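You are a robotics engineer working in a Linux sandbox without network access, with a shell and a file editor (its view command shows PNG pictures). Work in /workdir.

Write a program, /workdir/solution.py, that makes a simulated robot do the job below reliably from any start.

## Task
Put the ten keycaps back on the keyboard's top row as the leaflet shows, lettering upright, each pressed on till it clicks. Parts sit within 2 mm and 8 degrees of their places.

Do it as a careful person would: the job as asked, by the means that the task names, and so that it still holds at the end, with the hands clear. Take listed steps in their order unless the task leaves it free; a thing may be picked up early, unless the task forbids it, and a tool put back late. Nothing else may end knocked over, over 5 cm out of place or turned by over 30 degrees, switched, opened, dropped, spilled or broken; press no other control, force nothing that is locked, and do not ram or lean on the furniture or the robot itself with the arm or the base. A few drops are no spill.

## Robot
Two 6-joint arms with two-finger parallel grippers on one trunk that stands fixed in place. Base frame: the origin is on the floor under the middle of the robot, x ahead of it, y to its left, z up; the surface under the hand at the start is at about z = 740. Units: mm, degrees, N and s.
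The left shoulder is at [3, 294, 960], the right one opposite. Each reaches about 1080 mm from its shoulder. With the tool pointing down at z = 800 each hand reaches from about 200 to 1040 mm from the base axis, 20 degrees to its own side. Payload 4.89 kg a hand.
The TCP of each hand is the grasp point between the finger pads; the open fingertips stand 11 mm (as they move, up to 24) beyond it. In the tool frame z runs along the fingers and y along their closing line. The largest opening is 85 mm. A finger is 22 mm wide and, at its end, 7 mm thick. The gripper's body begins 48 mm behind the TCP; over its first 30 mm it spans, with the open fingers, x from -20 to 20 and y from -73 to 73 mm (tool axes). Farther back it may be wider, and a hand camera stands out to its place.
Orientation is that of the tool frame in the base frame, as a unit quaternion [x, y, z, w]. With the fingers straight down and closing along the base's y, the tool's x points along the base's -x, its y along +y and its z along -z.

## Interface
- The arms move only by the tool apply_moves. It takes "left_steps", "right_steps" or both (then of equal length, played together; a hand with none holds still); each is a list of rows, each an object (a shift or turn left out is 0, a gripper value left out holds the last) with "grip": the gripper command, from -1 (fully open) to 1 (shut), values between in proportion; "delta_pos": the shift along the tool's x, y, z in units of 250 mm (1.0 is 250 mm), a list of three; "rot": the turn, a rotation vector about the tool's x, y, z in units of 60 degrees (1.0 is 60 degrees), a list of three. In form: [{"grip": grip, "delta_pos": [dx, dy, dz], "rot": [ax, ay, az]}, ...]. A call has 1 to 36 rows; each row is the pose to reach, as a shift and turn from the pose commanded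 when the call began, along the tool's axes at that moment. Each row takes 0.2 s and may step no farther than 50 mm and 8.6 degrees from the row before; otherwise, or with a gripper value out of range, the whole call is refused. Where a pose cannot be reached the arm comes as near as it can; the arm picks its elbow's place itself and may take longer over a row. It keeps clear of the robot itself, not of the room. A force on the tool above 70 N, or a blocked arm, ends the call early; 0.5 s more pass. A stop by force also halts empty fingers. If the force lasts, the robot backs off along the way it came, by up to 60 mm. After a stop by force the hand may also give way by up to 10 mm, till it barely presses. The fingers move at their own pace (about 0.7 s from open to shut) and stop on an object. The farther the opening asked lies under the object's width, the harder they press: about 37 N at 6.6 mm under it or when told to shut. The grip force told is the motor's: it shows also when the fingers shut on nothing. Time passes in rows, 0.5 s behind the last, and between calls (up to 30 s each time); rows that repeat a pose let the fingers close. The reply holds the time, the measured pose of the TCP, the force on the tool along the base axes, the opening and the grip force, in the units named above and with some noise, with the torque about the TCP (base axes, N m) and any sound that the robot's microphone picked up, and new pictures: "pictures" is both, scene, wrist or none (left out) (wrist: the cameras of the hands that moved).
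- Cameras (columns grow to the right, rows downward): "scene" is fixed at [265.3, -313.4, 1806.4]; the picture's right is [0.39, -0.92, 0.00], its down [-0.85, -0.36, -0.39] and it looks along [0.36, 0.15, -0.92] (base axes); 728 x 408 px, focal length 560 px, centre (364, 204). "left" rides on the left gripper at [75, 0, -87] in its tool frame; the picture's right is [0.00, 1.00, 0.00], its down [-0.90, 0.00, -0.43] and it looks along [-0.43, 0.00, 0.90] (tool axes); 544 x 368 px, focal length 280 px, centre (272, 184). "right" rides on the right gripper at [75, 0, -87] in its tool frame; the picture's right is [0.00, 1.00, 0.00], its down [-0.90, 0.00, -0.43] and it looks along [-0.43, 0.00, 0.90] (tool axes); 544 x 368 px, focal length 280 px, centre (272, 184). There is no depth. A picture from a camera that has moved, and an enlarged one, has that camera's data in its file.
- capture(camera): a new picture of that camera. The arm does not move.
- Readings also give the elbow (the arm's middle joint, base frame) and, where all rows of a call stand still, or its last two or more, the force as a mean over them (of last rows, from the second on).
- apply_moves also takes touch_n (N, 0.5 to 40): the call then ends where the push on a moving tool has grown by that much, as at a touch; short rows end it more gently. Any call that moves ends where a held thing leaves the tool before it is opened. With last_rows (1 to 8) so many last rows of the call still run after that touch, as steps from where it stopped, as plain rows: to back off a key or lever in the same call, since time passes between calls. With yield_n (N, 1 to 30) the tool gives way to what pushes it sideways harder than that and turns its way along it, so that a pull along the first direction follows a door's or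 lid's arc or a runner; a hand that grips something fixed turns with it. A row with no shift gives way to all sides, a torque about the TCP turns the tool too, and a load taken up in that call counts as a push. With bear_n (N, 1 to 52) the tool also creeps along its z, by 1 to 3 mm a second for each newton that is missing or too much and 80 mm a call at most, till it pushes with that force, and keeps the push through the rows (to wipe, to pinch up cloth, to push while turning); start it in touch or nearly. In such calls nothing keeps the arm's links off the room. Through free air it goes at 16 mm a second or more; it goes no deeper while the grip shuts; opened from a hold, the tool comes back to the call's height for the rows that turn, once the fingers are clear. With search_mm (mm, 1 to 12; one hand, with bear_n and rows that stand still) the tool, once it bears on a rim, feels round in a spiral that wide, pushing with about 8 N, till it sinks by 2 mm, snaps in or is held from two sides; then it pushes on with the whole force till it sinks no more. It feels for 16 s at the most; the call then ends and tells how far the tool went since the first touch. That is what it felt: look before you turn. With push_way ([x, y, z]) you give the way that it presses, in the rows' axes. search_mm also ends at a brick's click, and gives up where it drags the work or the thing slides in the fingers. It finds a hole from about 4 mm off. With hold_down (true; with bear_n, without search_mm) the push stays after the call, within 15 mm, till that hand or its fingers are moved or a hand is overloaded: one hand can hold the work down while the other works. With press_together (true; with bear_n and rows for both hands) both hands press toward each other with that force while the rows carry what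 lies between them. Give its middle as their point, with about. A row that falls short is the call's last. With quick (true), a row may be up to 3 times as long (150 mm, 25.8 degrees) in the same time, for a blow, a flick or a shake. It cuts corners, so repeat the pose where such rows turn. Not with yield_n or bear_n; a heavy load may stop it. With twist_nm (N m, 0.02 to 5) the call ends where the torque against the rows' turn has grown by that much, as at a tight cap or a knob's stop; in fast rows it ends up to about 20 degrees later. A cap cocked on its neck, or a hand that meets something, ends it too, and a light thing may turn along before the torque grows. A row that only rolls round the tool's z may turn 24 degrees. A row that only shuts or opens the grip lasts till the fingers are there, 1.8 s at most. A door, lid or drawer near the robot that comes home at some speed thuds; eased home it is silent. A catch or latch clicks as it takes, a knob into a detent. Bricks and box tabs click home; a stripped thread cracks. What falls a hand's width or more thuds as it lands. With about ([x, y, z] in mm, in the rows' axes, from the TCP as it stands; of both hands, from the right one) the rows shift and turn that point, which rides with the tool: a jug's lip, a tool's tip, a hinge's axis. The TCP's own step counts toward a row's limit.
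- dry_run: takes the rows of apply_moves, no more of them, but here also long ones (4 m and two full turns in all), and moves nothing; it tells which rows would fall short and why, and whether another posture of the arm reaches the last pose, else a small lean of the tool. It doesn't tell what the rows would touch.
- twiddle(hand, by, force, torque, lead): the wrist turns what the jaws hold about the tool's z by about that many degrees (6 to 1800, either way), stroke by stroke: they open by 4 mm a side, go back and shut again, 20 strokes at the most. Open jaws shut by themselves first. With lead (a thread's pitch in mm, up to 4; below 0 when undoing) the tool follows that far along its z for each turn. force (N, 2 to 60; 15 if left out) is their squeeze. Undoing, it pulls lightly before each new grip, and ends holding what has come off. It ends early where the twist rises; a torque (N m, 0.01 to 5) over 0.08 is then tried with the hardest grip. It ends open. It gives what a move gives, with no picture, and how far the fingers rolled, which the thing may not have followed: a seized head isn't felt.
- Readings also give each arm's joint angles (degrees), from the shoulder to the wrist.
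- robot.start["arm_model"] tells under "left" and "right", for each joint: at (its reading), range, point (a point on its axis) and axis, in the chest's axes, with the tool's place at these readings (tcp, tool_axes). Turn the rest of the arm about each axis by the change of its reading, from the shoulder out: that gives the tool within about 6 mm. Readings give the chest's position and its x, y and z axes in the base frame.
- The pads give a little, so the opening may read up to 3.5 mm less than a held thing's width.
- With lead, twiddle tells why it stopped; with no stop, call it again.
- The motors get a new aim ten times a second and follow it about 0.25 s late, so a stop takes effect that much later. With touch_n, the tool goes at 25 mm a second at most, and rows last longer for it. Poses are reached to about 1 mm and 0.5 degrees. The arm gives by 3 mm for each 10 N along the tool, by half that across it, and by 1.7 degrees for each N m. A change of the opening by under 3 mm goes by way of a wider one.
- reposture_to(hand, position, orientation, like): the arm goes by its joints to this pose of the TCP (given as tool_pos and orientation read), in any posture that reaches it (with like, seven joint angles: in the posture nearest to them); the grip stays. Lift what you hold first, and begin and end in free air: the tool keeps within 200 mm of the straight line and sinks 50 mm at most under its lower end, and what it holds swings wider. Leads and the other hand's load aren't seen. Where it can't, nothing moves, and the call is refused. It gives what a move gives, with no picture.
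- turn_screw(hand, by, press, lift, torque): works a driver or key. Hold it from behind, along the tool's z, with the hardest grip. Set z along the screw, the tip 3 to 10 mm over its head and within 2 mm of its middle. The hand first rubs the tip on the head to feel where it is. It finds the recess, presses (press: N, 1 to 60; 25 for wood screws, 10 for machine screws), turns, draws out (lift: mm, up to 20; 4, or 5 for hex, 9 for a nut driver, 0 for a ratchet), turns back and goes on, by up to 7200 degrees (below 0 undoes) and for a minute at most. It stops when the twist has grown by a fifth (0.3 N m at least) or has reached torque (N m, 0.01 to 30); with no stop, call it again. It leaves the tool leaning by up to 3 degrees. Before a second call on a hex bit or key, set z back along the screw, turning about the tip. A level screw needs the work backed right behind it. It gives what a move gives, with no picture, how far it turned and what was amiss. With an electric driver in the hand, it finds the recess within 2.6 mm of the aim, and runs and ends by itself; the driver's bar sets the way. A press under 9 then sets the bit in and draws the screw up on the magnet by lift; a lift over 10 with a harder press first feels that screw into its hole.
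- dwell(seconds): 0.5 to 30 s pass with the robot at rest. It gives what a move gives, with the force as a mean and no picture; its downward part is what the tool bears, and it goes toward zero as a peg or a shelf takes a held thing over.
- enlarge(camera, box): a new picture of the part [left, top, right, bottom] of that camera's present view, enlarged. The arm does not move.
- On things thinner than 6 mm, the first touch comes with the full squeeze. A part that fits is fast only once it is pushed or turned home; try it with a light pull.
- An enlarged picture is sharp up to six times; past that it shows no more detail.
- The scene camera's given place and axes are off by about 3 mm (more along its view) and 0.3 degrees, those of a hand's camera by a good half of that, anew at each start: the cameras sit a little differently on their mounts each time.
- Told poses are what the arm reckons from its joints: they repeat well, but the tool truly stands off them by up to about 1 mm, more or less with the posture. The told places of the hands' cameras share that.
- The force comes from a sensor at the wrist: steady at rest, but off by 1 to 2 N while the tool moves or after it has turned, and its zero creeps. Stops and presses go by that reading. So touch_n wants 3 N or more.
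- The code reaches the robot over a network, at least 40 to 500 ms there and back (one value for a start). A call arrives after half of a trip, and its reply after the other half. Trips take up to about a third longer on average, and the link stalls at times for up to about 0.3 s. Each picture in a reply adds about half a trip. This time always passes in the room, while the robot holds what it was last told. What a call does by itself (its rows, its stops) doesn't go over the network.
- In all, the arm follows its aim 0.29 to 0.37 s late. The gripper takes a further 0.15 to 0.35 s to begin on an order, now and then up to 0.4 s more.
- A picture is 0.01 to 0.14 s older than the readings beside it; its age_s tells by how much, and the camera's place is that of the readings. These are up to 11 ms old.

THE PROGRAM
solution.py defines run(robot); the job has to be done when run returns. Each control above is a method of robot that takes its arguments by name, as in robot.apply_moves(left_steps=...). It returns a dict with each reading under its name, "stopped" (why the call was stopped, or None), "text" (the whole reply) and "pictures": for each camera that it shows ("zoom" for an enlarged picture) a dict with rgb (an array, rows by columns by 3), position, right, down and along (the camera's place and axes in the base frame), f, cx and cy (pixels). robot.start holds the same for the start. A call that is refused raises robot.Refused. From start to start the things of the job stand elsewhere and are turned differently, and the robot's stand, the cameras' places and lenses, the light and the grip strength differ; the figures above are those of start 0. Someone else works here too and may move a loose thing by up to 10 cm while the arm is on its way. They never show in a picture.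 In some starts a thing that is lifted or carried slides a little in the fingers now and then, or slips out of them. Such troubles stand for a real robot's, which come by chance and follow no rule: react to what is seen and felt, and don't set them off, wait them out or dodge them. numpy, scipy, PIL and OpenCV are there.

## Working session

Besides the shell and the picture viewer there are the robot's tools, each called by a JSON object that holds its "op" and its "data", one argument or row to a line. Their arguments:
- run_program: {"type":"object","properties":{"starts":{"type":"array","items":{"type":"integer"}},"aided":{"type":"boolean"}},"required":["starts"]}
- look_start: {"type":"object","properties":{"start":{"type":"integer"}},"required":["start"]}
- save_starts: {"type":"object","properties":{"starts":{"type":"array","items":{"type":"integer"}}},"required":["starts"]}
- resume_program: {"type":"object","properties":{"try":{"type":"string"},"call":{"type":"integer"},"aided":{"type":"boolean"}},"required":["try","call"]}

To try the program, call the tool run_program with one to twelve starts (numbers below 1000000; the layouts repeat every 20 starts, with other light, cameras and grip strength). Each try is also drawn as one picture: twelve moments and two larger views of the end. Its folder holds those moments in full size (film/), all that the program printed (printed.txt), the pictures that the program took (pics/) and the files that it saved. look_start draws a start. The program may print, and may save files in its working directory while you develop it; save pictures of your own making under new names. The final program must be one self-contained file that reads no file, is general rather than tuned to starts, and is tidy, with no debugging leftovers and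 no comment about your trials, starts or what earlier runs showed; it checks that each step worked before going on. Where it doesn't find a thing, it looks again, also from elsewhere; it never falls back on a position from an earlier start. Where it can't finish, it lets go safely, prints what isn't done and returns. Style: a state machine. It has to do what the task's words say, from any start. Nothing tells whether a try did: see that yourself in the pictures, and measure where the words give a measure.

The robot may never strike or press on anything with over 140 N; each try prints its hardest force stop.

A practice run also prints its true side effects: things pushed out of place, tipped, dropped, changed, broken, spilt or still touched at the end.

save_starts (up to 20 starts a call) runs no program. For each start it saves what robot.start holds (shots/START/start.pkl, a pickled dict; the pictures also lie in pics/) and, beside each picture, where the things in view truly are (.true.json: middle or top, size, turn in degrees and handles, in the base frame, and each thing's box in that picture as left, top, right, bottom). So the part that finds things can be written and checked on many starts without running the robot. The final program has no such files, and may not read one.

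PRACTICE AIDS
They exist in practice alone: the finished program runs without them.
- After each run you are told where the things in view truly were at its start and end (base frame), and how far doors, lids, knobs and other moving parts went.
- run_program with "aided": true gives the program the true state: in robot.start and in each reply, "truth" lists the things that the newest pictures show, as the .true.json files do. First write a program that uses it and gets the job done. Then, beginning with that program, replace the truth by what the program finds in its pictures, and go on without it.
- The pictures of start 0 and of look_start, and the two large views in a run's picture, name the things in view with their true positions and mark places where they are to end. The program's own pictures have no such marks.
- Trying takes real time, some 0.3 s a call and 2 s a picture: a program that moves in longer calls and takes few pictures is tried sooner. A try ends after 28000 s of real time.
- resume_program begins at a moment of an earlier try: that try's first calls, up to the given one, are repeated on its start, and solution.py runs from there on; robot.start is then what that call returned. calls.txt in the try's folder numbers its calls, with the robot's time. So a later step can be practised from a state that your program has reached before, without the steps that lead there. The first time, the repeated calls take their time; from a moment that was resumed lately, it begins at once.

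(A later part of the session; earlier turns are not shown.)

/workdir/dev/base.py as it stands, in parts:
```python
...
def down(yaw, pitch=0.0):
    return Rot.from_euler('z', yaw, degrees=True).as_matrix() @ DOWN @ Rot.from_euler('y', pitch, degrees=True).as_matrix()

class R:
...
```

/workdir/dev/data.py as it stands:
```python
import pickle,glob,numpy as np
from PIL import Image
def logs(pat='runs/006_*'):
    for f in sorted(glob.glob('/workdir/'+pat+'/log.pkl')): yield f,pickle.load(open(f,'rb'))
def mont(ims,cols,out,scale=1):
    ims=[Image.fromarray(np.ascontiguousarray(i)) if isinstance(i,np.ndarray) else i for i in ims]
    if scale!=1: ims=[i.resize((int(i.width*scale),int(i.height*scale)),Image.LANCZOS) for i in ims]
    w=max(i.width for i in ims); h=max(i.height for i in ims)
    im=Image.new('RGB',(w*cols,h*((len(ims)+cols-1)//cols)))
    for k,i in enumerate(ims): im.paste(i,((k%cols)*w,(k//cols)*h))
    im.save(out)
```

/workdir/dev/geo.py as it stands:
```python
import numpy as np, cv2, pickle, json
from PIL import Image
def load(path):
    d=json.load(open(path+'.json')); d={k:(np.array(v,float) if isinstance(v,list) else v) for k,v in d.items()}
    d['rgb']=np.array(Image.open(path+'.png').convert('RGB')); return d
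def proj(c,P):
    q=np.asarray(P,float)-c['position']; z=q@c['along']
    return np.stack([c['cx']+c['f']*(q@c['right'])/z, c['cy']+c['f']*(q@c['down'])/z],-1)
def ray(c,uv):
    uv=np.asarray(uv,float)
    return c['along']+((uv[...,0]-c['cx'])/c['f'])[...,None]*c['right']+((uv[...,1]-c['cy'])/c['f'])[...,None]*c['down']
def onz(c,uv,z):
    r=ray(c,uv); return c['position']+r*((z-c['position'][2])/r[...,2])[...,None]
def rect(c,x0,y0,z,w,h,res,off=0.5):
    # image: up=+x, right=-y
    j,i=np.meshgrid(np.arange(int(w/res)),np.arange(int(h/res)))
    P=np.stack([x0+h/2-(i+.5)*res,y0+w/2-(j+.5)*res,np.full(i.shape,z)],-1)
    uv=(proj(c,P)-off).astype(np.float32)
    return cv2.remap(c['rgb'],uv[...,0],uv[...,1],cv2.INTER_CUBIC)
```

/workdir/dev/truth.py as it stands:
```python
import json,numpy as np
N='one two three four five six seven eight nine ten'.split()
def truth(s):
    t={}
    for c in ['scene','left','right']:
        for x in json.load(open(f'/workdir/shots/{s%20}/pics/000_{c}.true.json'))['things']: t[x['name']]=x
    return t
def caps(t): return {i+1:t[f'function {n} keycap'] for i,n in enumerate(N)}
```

View /workdir/v/a.png

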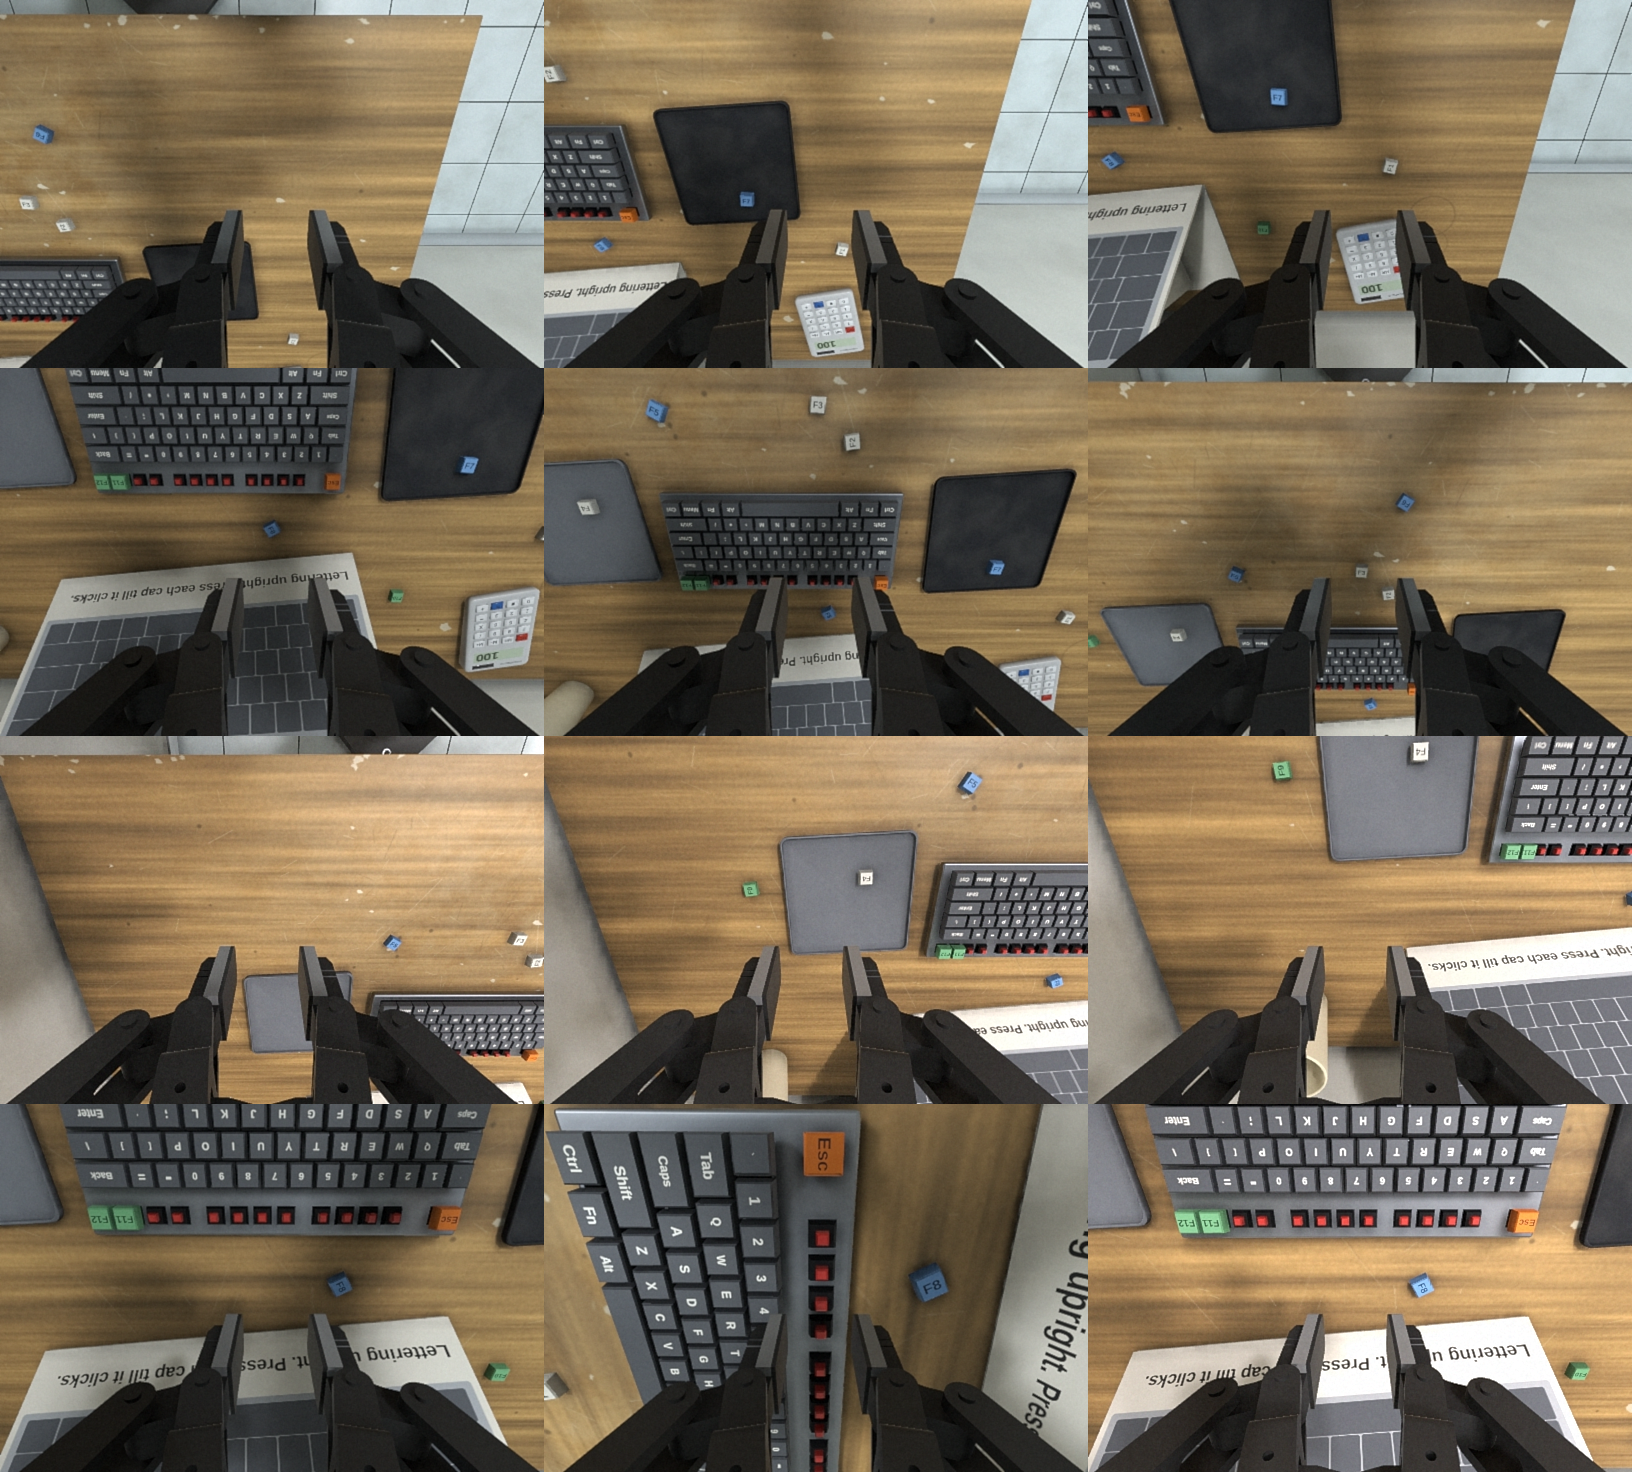

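View /workdir/v/b.png

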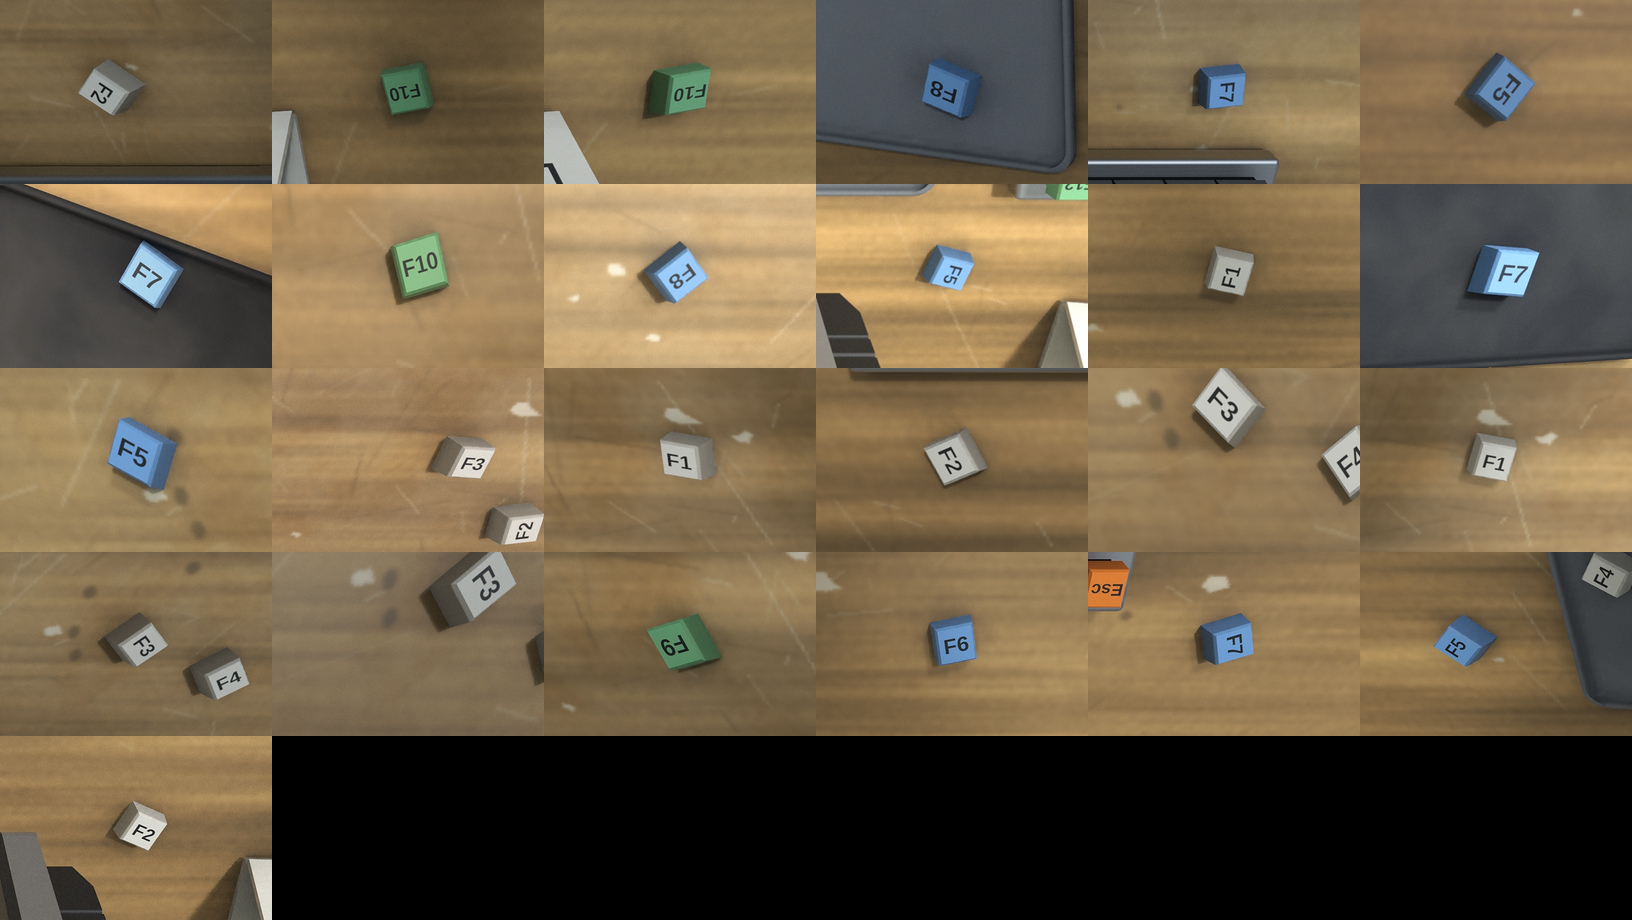

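```bash
cd /workdir; cat > dev/mk_templates.py <<'EOF'
import sys; sys.path.insert(0,'dev')
from data import *
from geo import *
from truth import N
RES=0.05; H=11
def rectcap(c,x,y,z,yaw):
    g=(np.arange(int(2*H/RES))+.5)*RES-H
    a,b=np.meshgrid(g,-g); t=np.radians(yaw)
    P=np.stack([x+a*np.cos(t)-b*np.sin(t),y+a*np.sin(t)+b*np.cos(t),np.full(a.shape,z)],-1)
    uv=(proj(c,P)-.5).astype(np.float32)
    return cv2.remap(c['rgb'],uv[...,0],uv[...,1],cv2.INTER_CUBIC)
def ink(rgb):
    g=rgb.max(-1).astype(np.float32); g=cv2.GaussianBlur(g,(0,0),1)
    cl=cv2.morphologyEx(g,cv2.MORPH_CLOSE,cv2.getStructuringElement(cv2.MORPH_ELLIPSE,(51,51)))
    return 1-g/cl
if __name__=='__main__':
    S={i:[] for i in range(10)}
    for f,l in logs():
        for e in l:
            if e['kind']=='near' and e['extra']:
                t=e['extra'][0]; i=N.index(t['name'].split()[1])
                r=rectcap(e['pic'],*t['centre'][:2],t['centre'][2]+5,t['yaw'])
                if ink(r)[120:320,120:320].mean()>0.08: S[i].append(r)
    print({i:len(v) for i,v in S.items()})
    pickle.dump(S,open('dev/S.pkl','wb'))
    mont([ (v+[v[0]*0]*5)[k] for k in range(5) for v in S.values()],10,'v/a.png',0.45)
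EOF
python3 dev/mk_templates.py
```

```text
{0: 5, 1: 5, 2: 4, 3: 4, 4: 5, 5: 5, 6: 5, 7: 5, 8: 5, 9: 5}/workdir/dev/mk_templates.py:15: RuntimeWarning: invalid value encountered in divide
  return 1-g/cl
```

View /workdir/v/a.png

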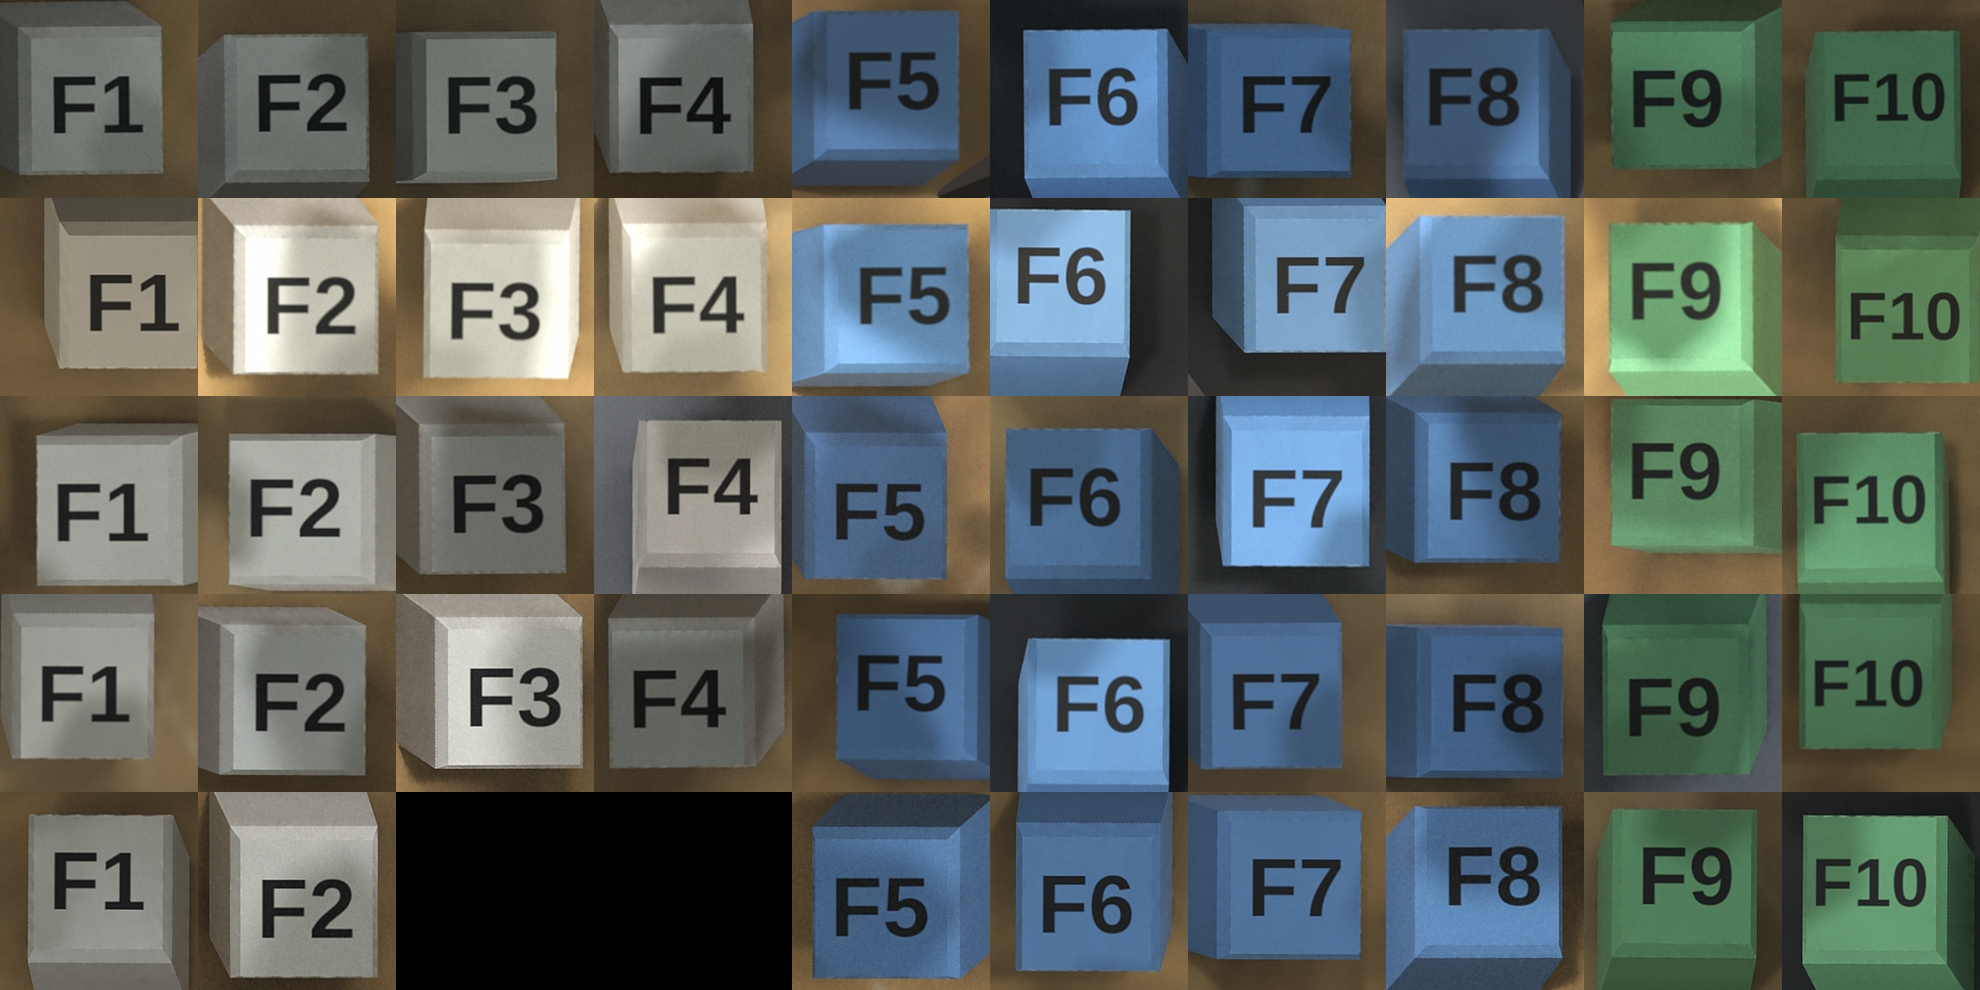

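```bash
cd /workdir; cat > dev/mk2.py <<'EOF'
import sys; sys.path.insert(0,'dev')
from mk_templates import *
S=pickle.load(open('dev/S.pkl','rb'))
def nink(r):
    k=np.nan_to_num(ink(r)); m=k>0.5*np.percentile(k[120:320,120:320],95)
    n,l,st,ce=cv2.connectedComponentsWithStats(m.astype(np.uint8))
    keep=[i for i in range(1,n) if st[i,4]>1500 and 90<st[i,3]<140 and 30<st[i,2]<110 and st[i,4]<0.8*st[i,2]*st[i,3] and np.hypot(*(ce[i]-220))<170]
    m=np.isin(l,keep); ys,xs=np.nonzero(m)
    lvl=np.median(k[cv2.erode(m.astype(np.uint8),np.ones((7,7)))>0])
    k=np.clip(k/lvl,0,1)*(cv2.dilate(m.astype(np.uint8),np.ones((13,13)))>0)
    return k.astype(np.float32),np.array([(xs.min()+xs.max())/2,(ys.min()+ys.max())/2])
out={};ims=[];ims2=[]
for i,v in S.items():
    ks=[nink(r) for r in v]
    W=[np.array([[1,0,c[0]-219.5],[0,1,c[1]-219.5]],np.float32) for k,c in ks]
    wp=lambda im,w: cv2.warpAffine(im,w,(440,440),flags=cv2.INTER_LINEAR|cv2.WARP_INVERSE_MAP,borderMode=cv2.BORDER_REPLICATE)
    for it in range(4):
        T=np.mean([wp(k,w) for (k,c),w in zip(ks,W)],0)
        W=[cv2.findTransformECC(T,k,w.copy(),cv2.MOTION_AFFINE,(3,100,1e-7),None,5)[1] for (k,c),w in zip(ks,W)]
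    A=[]
    for r,w in zip(v,W):
        g=np.log(cv2.GaussianBlur(wp(r,w).astype(np.float32),(0,0),1.2)+5)
        A.append(np.stack([np.abs(np.gradient(g,axis=1))[150:290].mean((0,2)),np.abs(np.gradient(g,axis=0))[:,150:290].mean((1,2))]))
    A=np.array(A); A=np.sqrt(A).mean(0)
    e=[[lo+np.argmax(a[lo:lo+22]) for lo in (58,358)] for a in A]
    print(i,[np.round(np.sqrt(np.linalg.det(w[:,:2])),3).item() for w in W],'edges',e,[ (b-a)*RES for a,b in e],[((a+b)/2-219.5)*RES for a,b in e])
    out[i]=T; ims.append(np.mean([wp(r,w) for r,w in zip(v,W)],0).astype(np.uint8)); ims2.append(np.dstack([T*255]*3).astype(np.uint8))
pickle.dump(out,open('dev/T.pkl','wb'))
mont(ims+ims2,5,'v/a.png',0.8)
EOF
python3 dev/mk2.py 2>&1 | sed 's/np.int64//g;s/np.float64//g'
```

```text
0 [1.0, 0.9959999918937683, 1.0149999856948853, 0.9829999804496765, 1.0049999952316284] edges [[(73), (361)], [(71), (367)]] [(14.4), (14.8)] [(-0.125), (-0.025)]
1 [0.9890000224113464, 0.9890000224113464, 1.003999948501587, 1.0010000467300415, 1.0149999856948853] edges [[(72), (367)], [(70), (370)]] [(14.75), (15.0)] [(0.0), (0.025)]
2 [0.9900000095367432, 0.9900000095367432, 1.003999948501587, 1.0149999856948853] edges [[(72), (367)], [(70), (375)]] [(14.75), (15.25)] [(0.0), (0.15000000000000002)]
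3 [0.9990000128746033, 0.9990000128746033, 0.9890000224113464, 1.0130000114440918] edges [[(71), (373)], [(70), (369)]] [(15.100000000000001), (14.950000000000001)] [(0.125), (0.0)]
4 [1.00600004196167, 1.0, 0.9879999756813049, 0.9789999723434448, 1.024999976158142] edges [[(72), (363)], [(72), (370)]] [(14.55), (14.9)] [(-0.1), (0.07500000000000001)]
5 [1.0010000467300415, 0.9940000176429749, 1.0169999599456787, 0.9810000061988831, 1.00600004196167] edges [[(64), (375)], [(69), (368)]] [(15.55), (14.950000000000001)] [(0.0), (-0.05)]
6 [1.0010000467300415, 0.9940000176429749, 1.0149999856948853, 0.984000027179718, 1.0049999952316284] edges [[(74), (363)], [(71), (368)]] [(14.450000000000001), (14.850000000000001)] [(-0.05), (0.0)]
7 [0.9959999918937683, 0.9890000224113464, 1.0, 1.0010000467300415, 1.0119999647140503] edges [[(71), (363)], [(68), (370)]] [(14.600000000000001), (15.100000000000001)] [(-0.125), (-0.025)]
8 [0.9959999918937683, 0.9980000257492065, 0.9879999756813049, 1.0140000581741333, 1.003000020980835] edges [[(74), (362)], [(71), (368)]] [(14.4), (14.850000000000001)] [(-0.07500000000000001), (0.0)]
9 [1.003000020980835, 0.9950000047683716, 1.0140000581741333, 0.9819999933242798, 1.00600004196167] edges [[(62), (363)], [(71), (369)]] [(15.05), (14.9)] [(-0.35000000000000003), (0.025)]
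```

View /workdir/v/a.png

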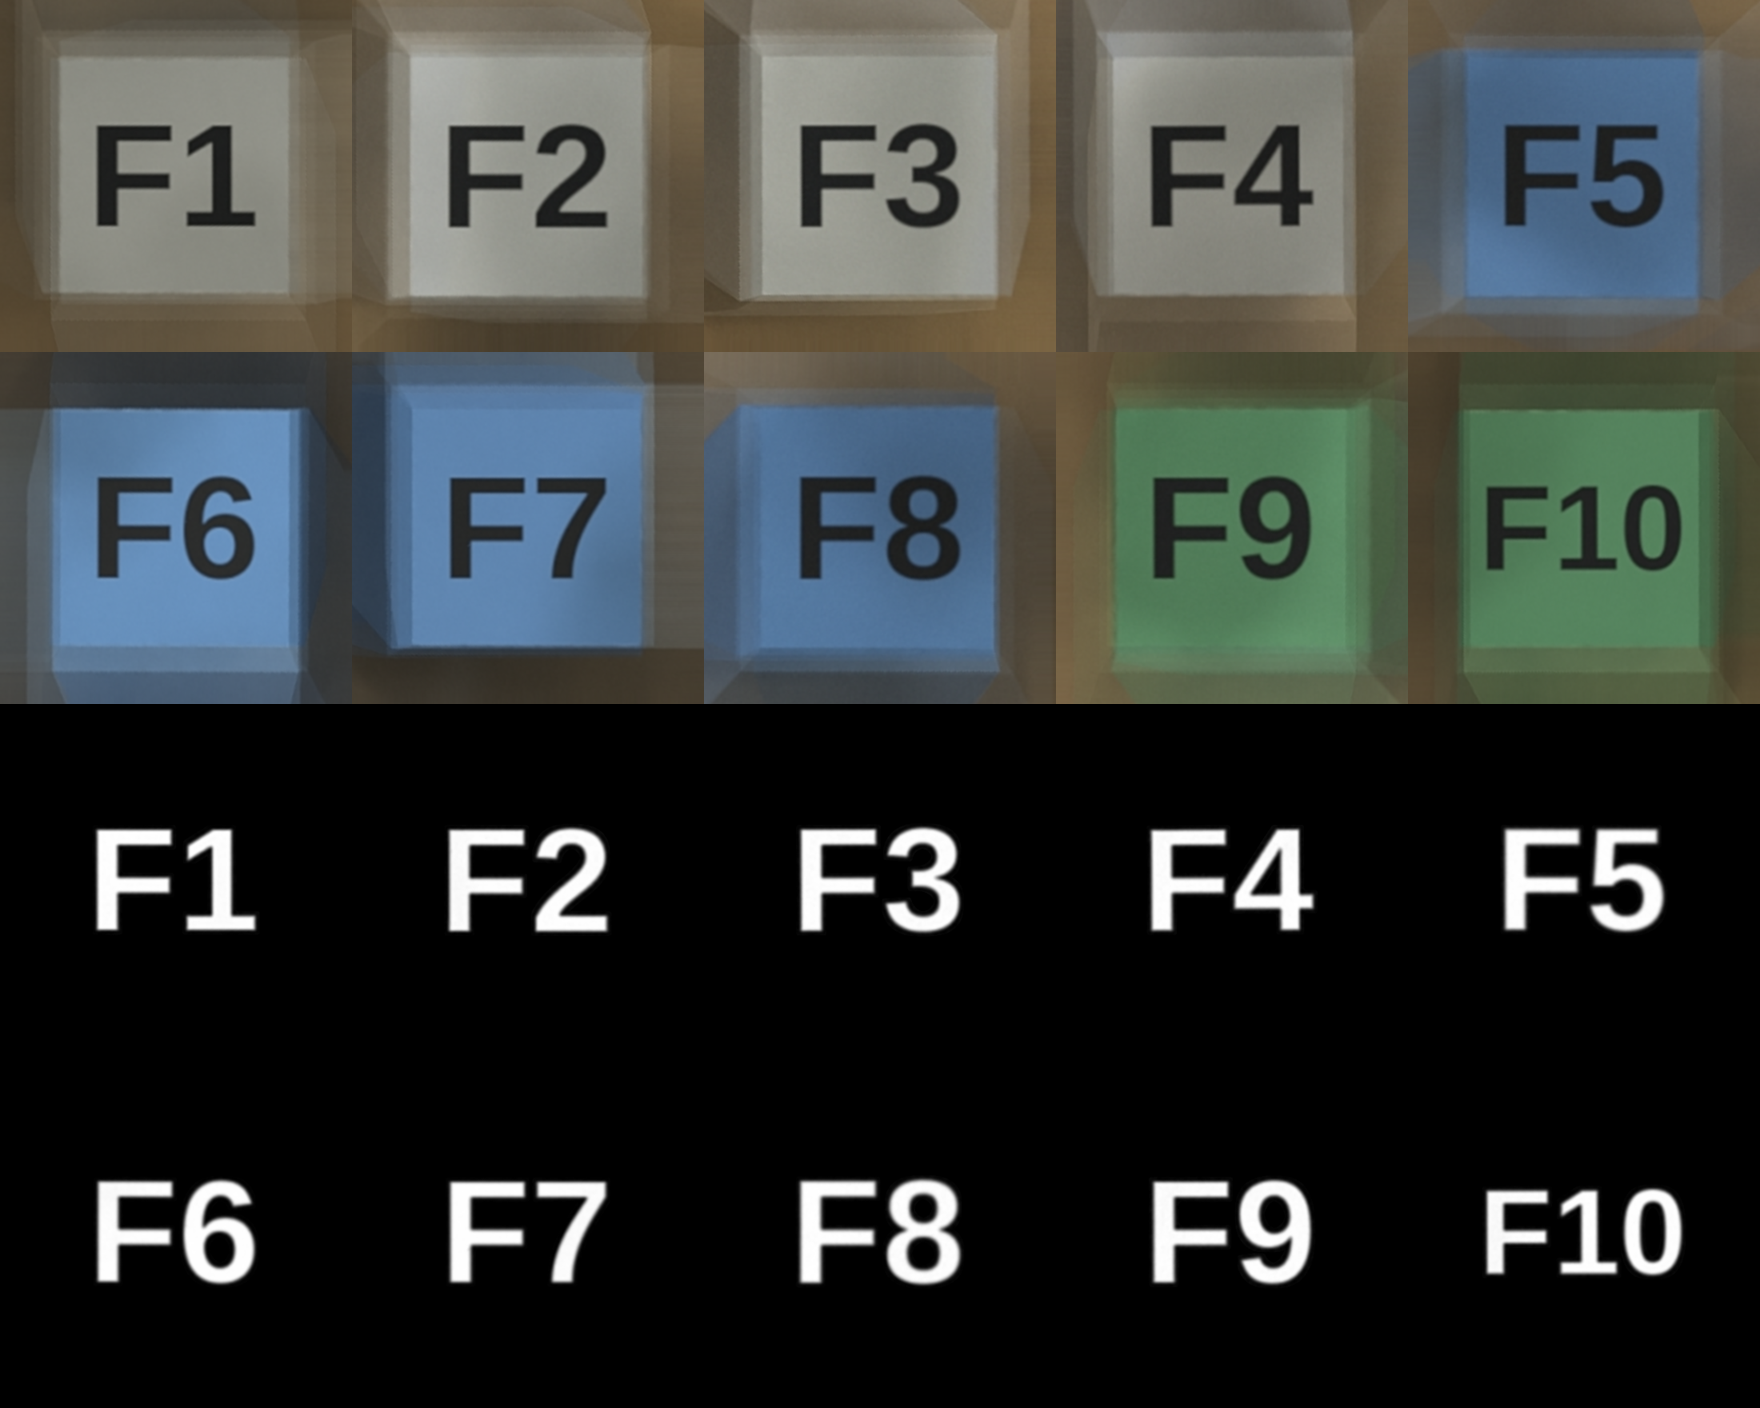

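```bash
cd /workdir; cat > dev/mk3.py <<'EOF'
import sys; sys.path.insert(0,'dev')
from mk_templates import *
T=pickle.load(open('dev/T.pkl','rb'))
# bring every label to the mean F (affine), so that all share one scale
def fonly(t):
    n,l,st,ce=cv2.connectedComponentsWithStats((t>.5).astype(np.uint8)); i=1+np.argmin(ce[1:,0])
    return t*(cv2.dilate((l==i).astype(np.uint8),np.ones((9,9)))>0)
wp=lambda im,w: cv2.warpAffine(im,w,(440,440),flags=cv2.INTER_CUBIC|cv2.WARP_INVERSE_MAP)
F=np.mean([fonly(T[i]) for i in range(9)],0)
def box(t):
    b=cv2.resize(t,None,fx=8,fy=8,interpolation=cv2.INTER_CUBIC)>.5; ys,xs=np.nonzero(b); return np.array([xs.min(),xs.max()+1,ys.min(),ys.max()+1])/8*RES-H
U={}
for i in range(10):
    print(i,box(T[i]).round(2),box(fonly(T[i])).round(2))
    w=np.eye(2,3,dtype=np.float32)
    if i==9: w=np.array([[.823,0,219.5*(1-.823)-40],[0,.823,219.5*(1-.823)]],np.float32)
    w=cv2.findTransformECC(F,fonly(T[i]),w,cv2.MOTION_AFFINE,(3,200,1e-8),None,5)[1]; print('   ',w.round(4).tolist())
    # keep shear out only; scale stays from whole label
    U[i]=w
pickle.dump((F,U),open('dev/F.pkl','wb'))
EOF
python3 dev/mk3.py
python3 - <<'EOF'
import sys; sys.path.insert(0,'/workdir/dev')
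from data import *
import cv2
ims=[]
for s in [0,3,5,7,9,12,15,19]:
    c=pickle.load(open(f'/workdir/shots/{s}/start.pkl','rb'))['pictures']['left' if s%2 else 'right']
    L=np.log(cv2.GaussianBlur(c['rgb'].astype(np.float32),(0,0),.8)+6)
    a=L[...,0]-L[...,2]; b=L[...,0]-L[...,1]
    cm=lambda x,lo,hi: cv2.applyColorMap(np.clip((x-lo)/(hi-lo)*255,0,255).astype(np.uint8),cv2.COLORMAP_TURBO)[...,::-1]
    ims+=[c['rgb'],cm(a,-.5,1.5),cm(b,-.5,1)]
mont(ims,6,'/workdir/v/a.png',0.62)
EOF
```

```text
0 [-4.92  4.93 -3.14  3.12] [-4.92 -0.31 -3.14  3.12]
    [[0.9950000047683716, 0.0005000000237487257, 0.43810001015663147], [0.0007999999797903001, 0.9955000281333923, 0.6711999773979187]]
1 [-4.92  4.93 -3.21  3.2 ] [-4.92 -0.26 -3.13  3.19]
    [[1.0025999546051025, -0.002199999988079071, 0.20000000298023224], [0.0008999999845400453, 1.0068000555038452, -1.0168999433517456]]
2 [-4.93  4.94 -3.24  3.23] [-4.93 -0.26 -3.16  3.18]
    [[1.0054999589920044, 0.002099999925121665, -1.2653000354766846], [-0.0020000000949949026, 1.00600004196167, -0.8409000039100647]]
3 [-5.03  5.06 -3.16  3.14] [-5.03 -0.41 -3.13  3.14]
    [[0.9959999918937683, 0.0034000000450760126, -2.3197999000549316], [-0.005400000140070915, 0.9968000054359436, 1.7383999824523926]]
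4 [-4.92  4.94 -3.16  3.19] [-4.92 -0.29 -3.16  3.09]
    [[0.9968000054359436, -0.0010000000474974513, 0.5659000277519226], [0.00279999990016222, 0.9983000159263611, -0.6254000067710876]]
5 [-4.88  4.88 -3.21  3.19] [-4.88 -0.25 -3.15  3.1 ]
    [[0.9943000078201294, -0.0032999999821186066, 2.389899969100952], [0.003000000026077032, 0.9947999715805054, 0.18389999866485596]]
6 [-4.84  4.85 -3.12  3.12] [-4.84 -0.22 -3.12  3.12]
    [[0.9950000047683716, 0.0003000000142492354, 2.078399896621704], [0.0010000000474974513, 0.994700014591217, 1.107300043106079]]
7 [-4.97  4.98 -3.24  3.24] [-4.97 -0.28 -3.17  3.17]
    [[1.0077999830245972, -0.0013000000035390258, -1.5430999994277954], [0.0, 1.0085999965667725, -1.9254000186920166]]
8 [-4.89  4.91 -3.21  3.21] [-4.89 -0.25 -3.13  3.14]
    [[1.0006999969482422, 0.0013000000035390258, 0.30570000410079956], [-0.0006000000284984708, 0.9987999796867371, 0.501800000667572]]
9 [-6.06  6.07 -2.67  2.66] [-6.06 -2.28 -2.57  2.59]
    [[0.8170999884605408, 0.0010000000474974513, -0.967199981212616], [0.00139999995008111, 0.8260999917984009, 38.40340042114258]]
```

View /workdir/v/a.png

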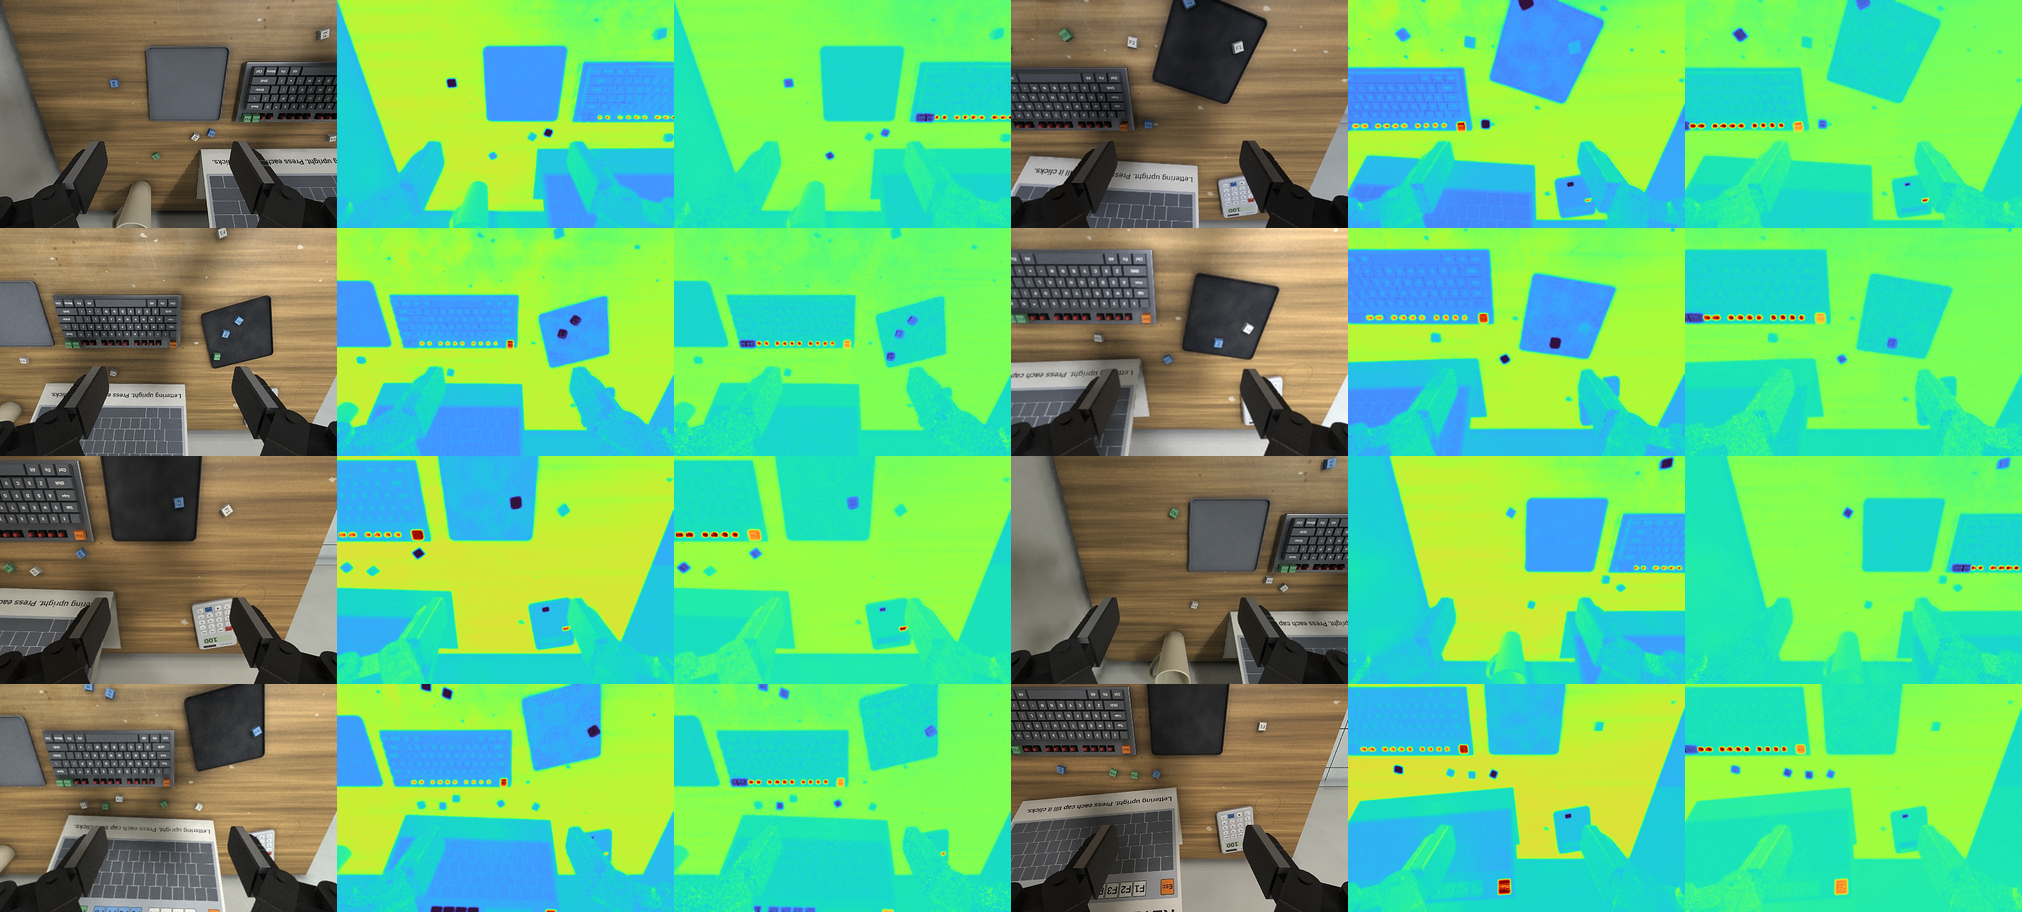

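```bash
cd /workdir; cat > dev/mk4.py <<'EOF'
import sys; sys.path.insert(0,'dev')
from mk_templates import *
T=pickle.load(open('dev/T.pkl','rb')); F,U=pickle.load(open('dev/F.pkl','rb'))
def wp(im,w): return cv2.warpAffine(im,w,(520,440),flags=cv2.INTER_CUBIC|cv2.WARP_INVERSE_MAP)
def parts(t):
    n,l,st,ce=cv2.connectedComponentsWithStats((t>.5).astype(np.uint8))
    return [t*(cv2.dilate((l==i).astype(np.uint8),np.ones((7,7)))>0) for i in 1+np.argsort(ce[1:,0])]
def trace(t,ox,oy):
    b=(cv2.resize(t,None,fx=8,fy=8,interpolation=cv2.INTER_CUBIC)>.5).astype(np.uint8)
    cs,_=cv2.findContours(b,cv2.RETR_LIST,cv2.CHAIN_APPROX_NONE); rings=[]
    for c in sorted(cs,key=len,reverse=True):
        P=(c[:,0]+.5)/8; a=cv2.approxPolyDP(c,13,True)[:,0]
        idx=[int(np.argmin(((c[:,0]-q)**2).sum(1))) for q in a]
        idx=sorted(idx); V=P[idx].copy()
        # least-squares refit of the vertices to the contour
        from scipy.optimize import least_squares
        seg=np.zeros(len(P),int)-1
        for k,i in enumerate(idx): seg[i:]=k
        seg[seg<0]=len(idx)-1
        def res(v):
            v=v.reshape(-1,2); A=v[seg]; B=np.roll(v,-1,0)[seg]; d=B-A; d=d/np.linalg.norm(d,axis=1)[:,None]
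            return np.r_[((P-A)[:,0]*d[:,1]-(P-A)[:,1]*d[:,0])[::4], .7*(v-V).ravel()]
        v=least_squares(res,V.ravel()).x.reshape(-1,2)
        rings.append(' '.join('%d,%d'%(round(x-ox),round(oy-y)) for x,y in v))
    return '/'.join(rings)
ys,xs=np.nonzero(F>.5); ox,oy=xs.min(),ys.max()+1
G={'F':trace(F,ox,oy)}
ten=parts(wp(T[9],U[9])); one=parts(wp(T[0],U[0]))
cx=lambda t:(t*np.arange(t.shape[1])).sum()/t.sum()
print(cx(ten[1]),cx(one[1]),cx(ten[2]))
adv=101   # where the first digit's cell begins
for i in range(9): G[str(i+1)]=trace(parts(wp(T[i],U[i]))[1],ox+adv,oy)
G['0']=trace(ten[2],ox+2*adv,oy)
for k,v in G.items(): print(repr(k),':',repr(v),',')
pickle.dump(G,open('dev/G.pkl','wb'))
EOF
python3 dev/mk4.py
cat dev/base.py > solution.py; cat >> solution.py <<'EOF'
def run(robot):
    r=R(robot)
    def dry(h,ps,M):
        p0,M0=r.cmd[h]
        rows=[{'delta_pos':list(M0.T@(np.array(p)-p0)/250),'rot':list(Rot.from_matrix(M0.T@M).as_rotvec(degrees=True)/60)} for p in ps]
        t=time.time(); o=robot.dry_run(**{h+'_steps':rows}); print(time.time()-t,{k:v for k,v in o.items()})
    dry('left',[[700,0,800]],down(0))
    dry('left',[[700,0,800],[760,-250,800]],down(0))
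    dry('left',[[700,0,800]],down(170))
    dry('left',[[600,-380,1000]],down(0))
    dry('left',[[300,0,770]],down(90,45))
    dry('left',[[250,420,770]],down(0))
    o=robot.apply_moves(left_steps=[{'delta_pos':[0,0,.04]}],pictures='wrist'); print(o.keys(),o['pictures'].keys())
    o=robot.capture(camera='left'); print(o.keys())
    o=robot.enlarge(camera='left',box=[100.5,100.2,190,161]); print(o.keys(),o['text'],{k:v for k,v in o['pictures']['zoom'].items() if k!='rgb'})
    try:
        o=robot.enlarge(camera='left',box=[-20,-10,70,51]); print(o.keys(),o['text'],{k:v for k,v in o['pictures']['zoom'].items() if k!='rgb'})
    except robot.Refused as e: print(e)
EOF
```

```text
274.1463305690562 273.91058607993034 374.8587288433832
'F' : '0,126 0,0 25,0 25,43 27,47 90,47 90,62 88,66 25,66 25,102 26,106 30,107 92,107 92,126' ,
'1' : '44,126 15,108 12,104 13,88 39,104 43,103 43,20 40,17 12,17 11,0 96,0 96,17 70,17 67,20 67,126' ,
'2' : '46,128 27,123 13,111 8,92 31,91 39,106 53,110 66,104 69,88 60,73 30,47 15,31 7,17 7,0 94,0 95,16 93,19 41,19 36,21 43,32 76,58 88,73 94,91 90,109 81,120 66,126' ,
'3' : '48,128 33,125 20,119 12,109 6,96 9,94 29,92 35,104 45,109 56,108 64,104 68,94 66,83 57,75 37,73 37,59 38,56 56,55 67,49 71,39 69,26 60,18 47,17 35,22 28,35 7,34 4,31 9,17 19,7 34,0 55,-2 77,4 87,12 93,21 95,36 92,49 84,58 68,65 86,76 91,86 92,98 88,110 79,120 66,126' ,
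'4' : '56,126 4,46 2,30 6,27 59,27 61,24 61,0 82,0 84,2 84,26 100,27 101,42 98,44 87,44 84,47 84,125/61,100 61,46 57,44 24,44 24,48 57,98' ,
'5' : '19,126 14,124 10,56 31,55 45,64 57,64 68,57 72,45 69,26 57,18 39,19 28,32 8,30 7,27 12,15 25,3 47,-2 66,0 83,8 92,21 96,36 96,48 93,61 85,72 74,79 62,83 48,82 36,76 33,79 36,109 87,109 89,114 88,126' ,
'6' : '50,128 30,122 16,108 8,85 6,55 10,30 19,12 35,1 55,-2 73,2 86,11 94,27 95,45 92,58 87,68 73,79 53,81 42,77 33,70 29,71 34,96 45,108 60,108 70,96 91,99 86,112 77,121 68,126/62,62 67,55 71,46 69,28 63,20 55,17 42,20 36,27 32,37 33,54 40,61 48,64' ,
'7' : '8,126 8,111 9,107 67,107 70,106 36,48 28,22 26,0 51,1 54,24 61,50 93,109 93,126' ,
'8' : '46,128 25,123 12,109 9,95 10,84 16,75 29,66 11,53 7,42 6,29 11,16 21,6 34,0 55,-1 68,1 81,5 89,13 95,23 96,38 94,48 87,58 73,65 90,79 93,97 90,110 81,120 68,126/58,57 64,53 70,47 71,30 67,22 61,16 43,16 32,25 31,44 36,53 44,57/59,110 67,102 68,84 60,75 44,74 35,82 34,100 38,107 44,110' ,
'9' : '34,126 20,119 11,108 6,90 9,67 14,57 23,49 34,44 46,44 59,47 68,55 71,54 67,30 56,18 40,18 29,31 9,27 13,15 21,6 31,1 43,-1 62,0 78,9 89,26 94,49 94,82 88,106 74,122 54,128/54,109 63,103 67,94 69,84 68,74 64,67 51,60 44,62 35,67 30,83 34,101 42,108' ,
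'0' : '48,129 27,123 15,108 9,87 8,54 12,29 21,11 36,1 55,-1 73,4 85,16 93,38 95,72 91,100 82,117 69,126/53,110 62,107 69,96 71,55 68,34 64,24 59,19 51,18 41,21 35,30 32,45 32,75 36,101 42,108' ,
```

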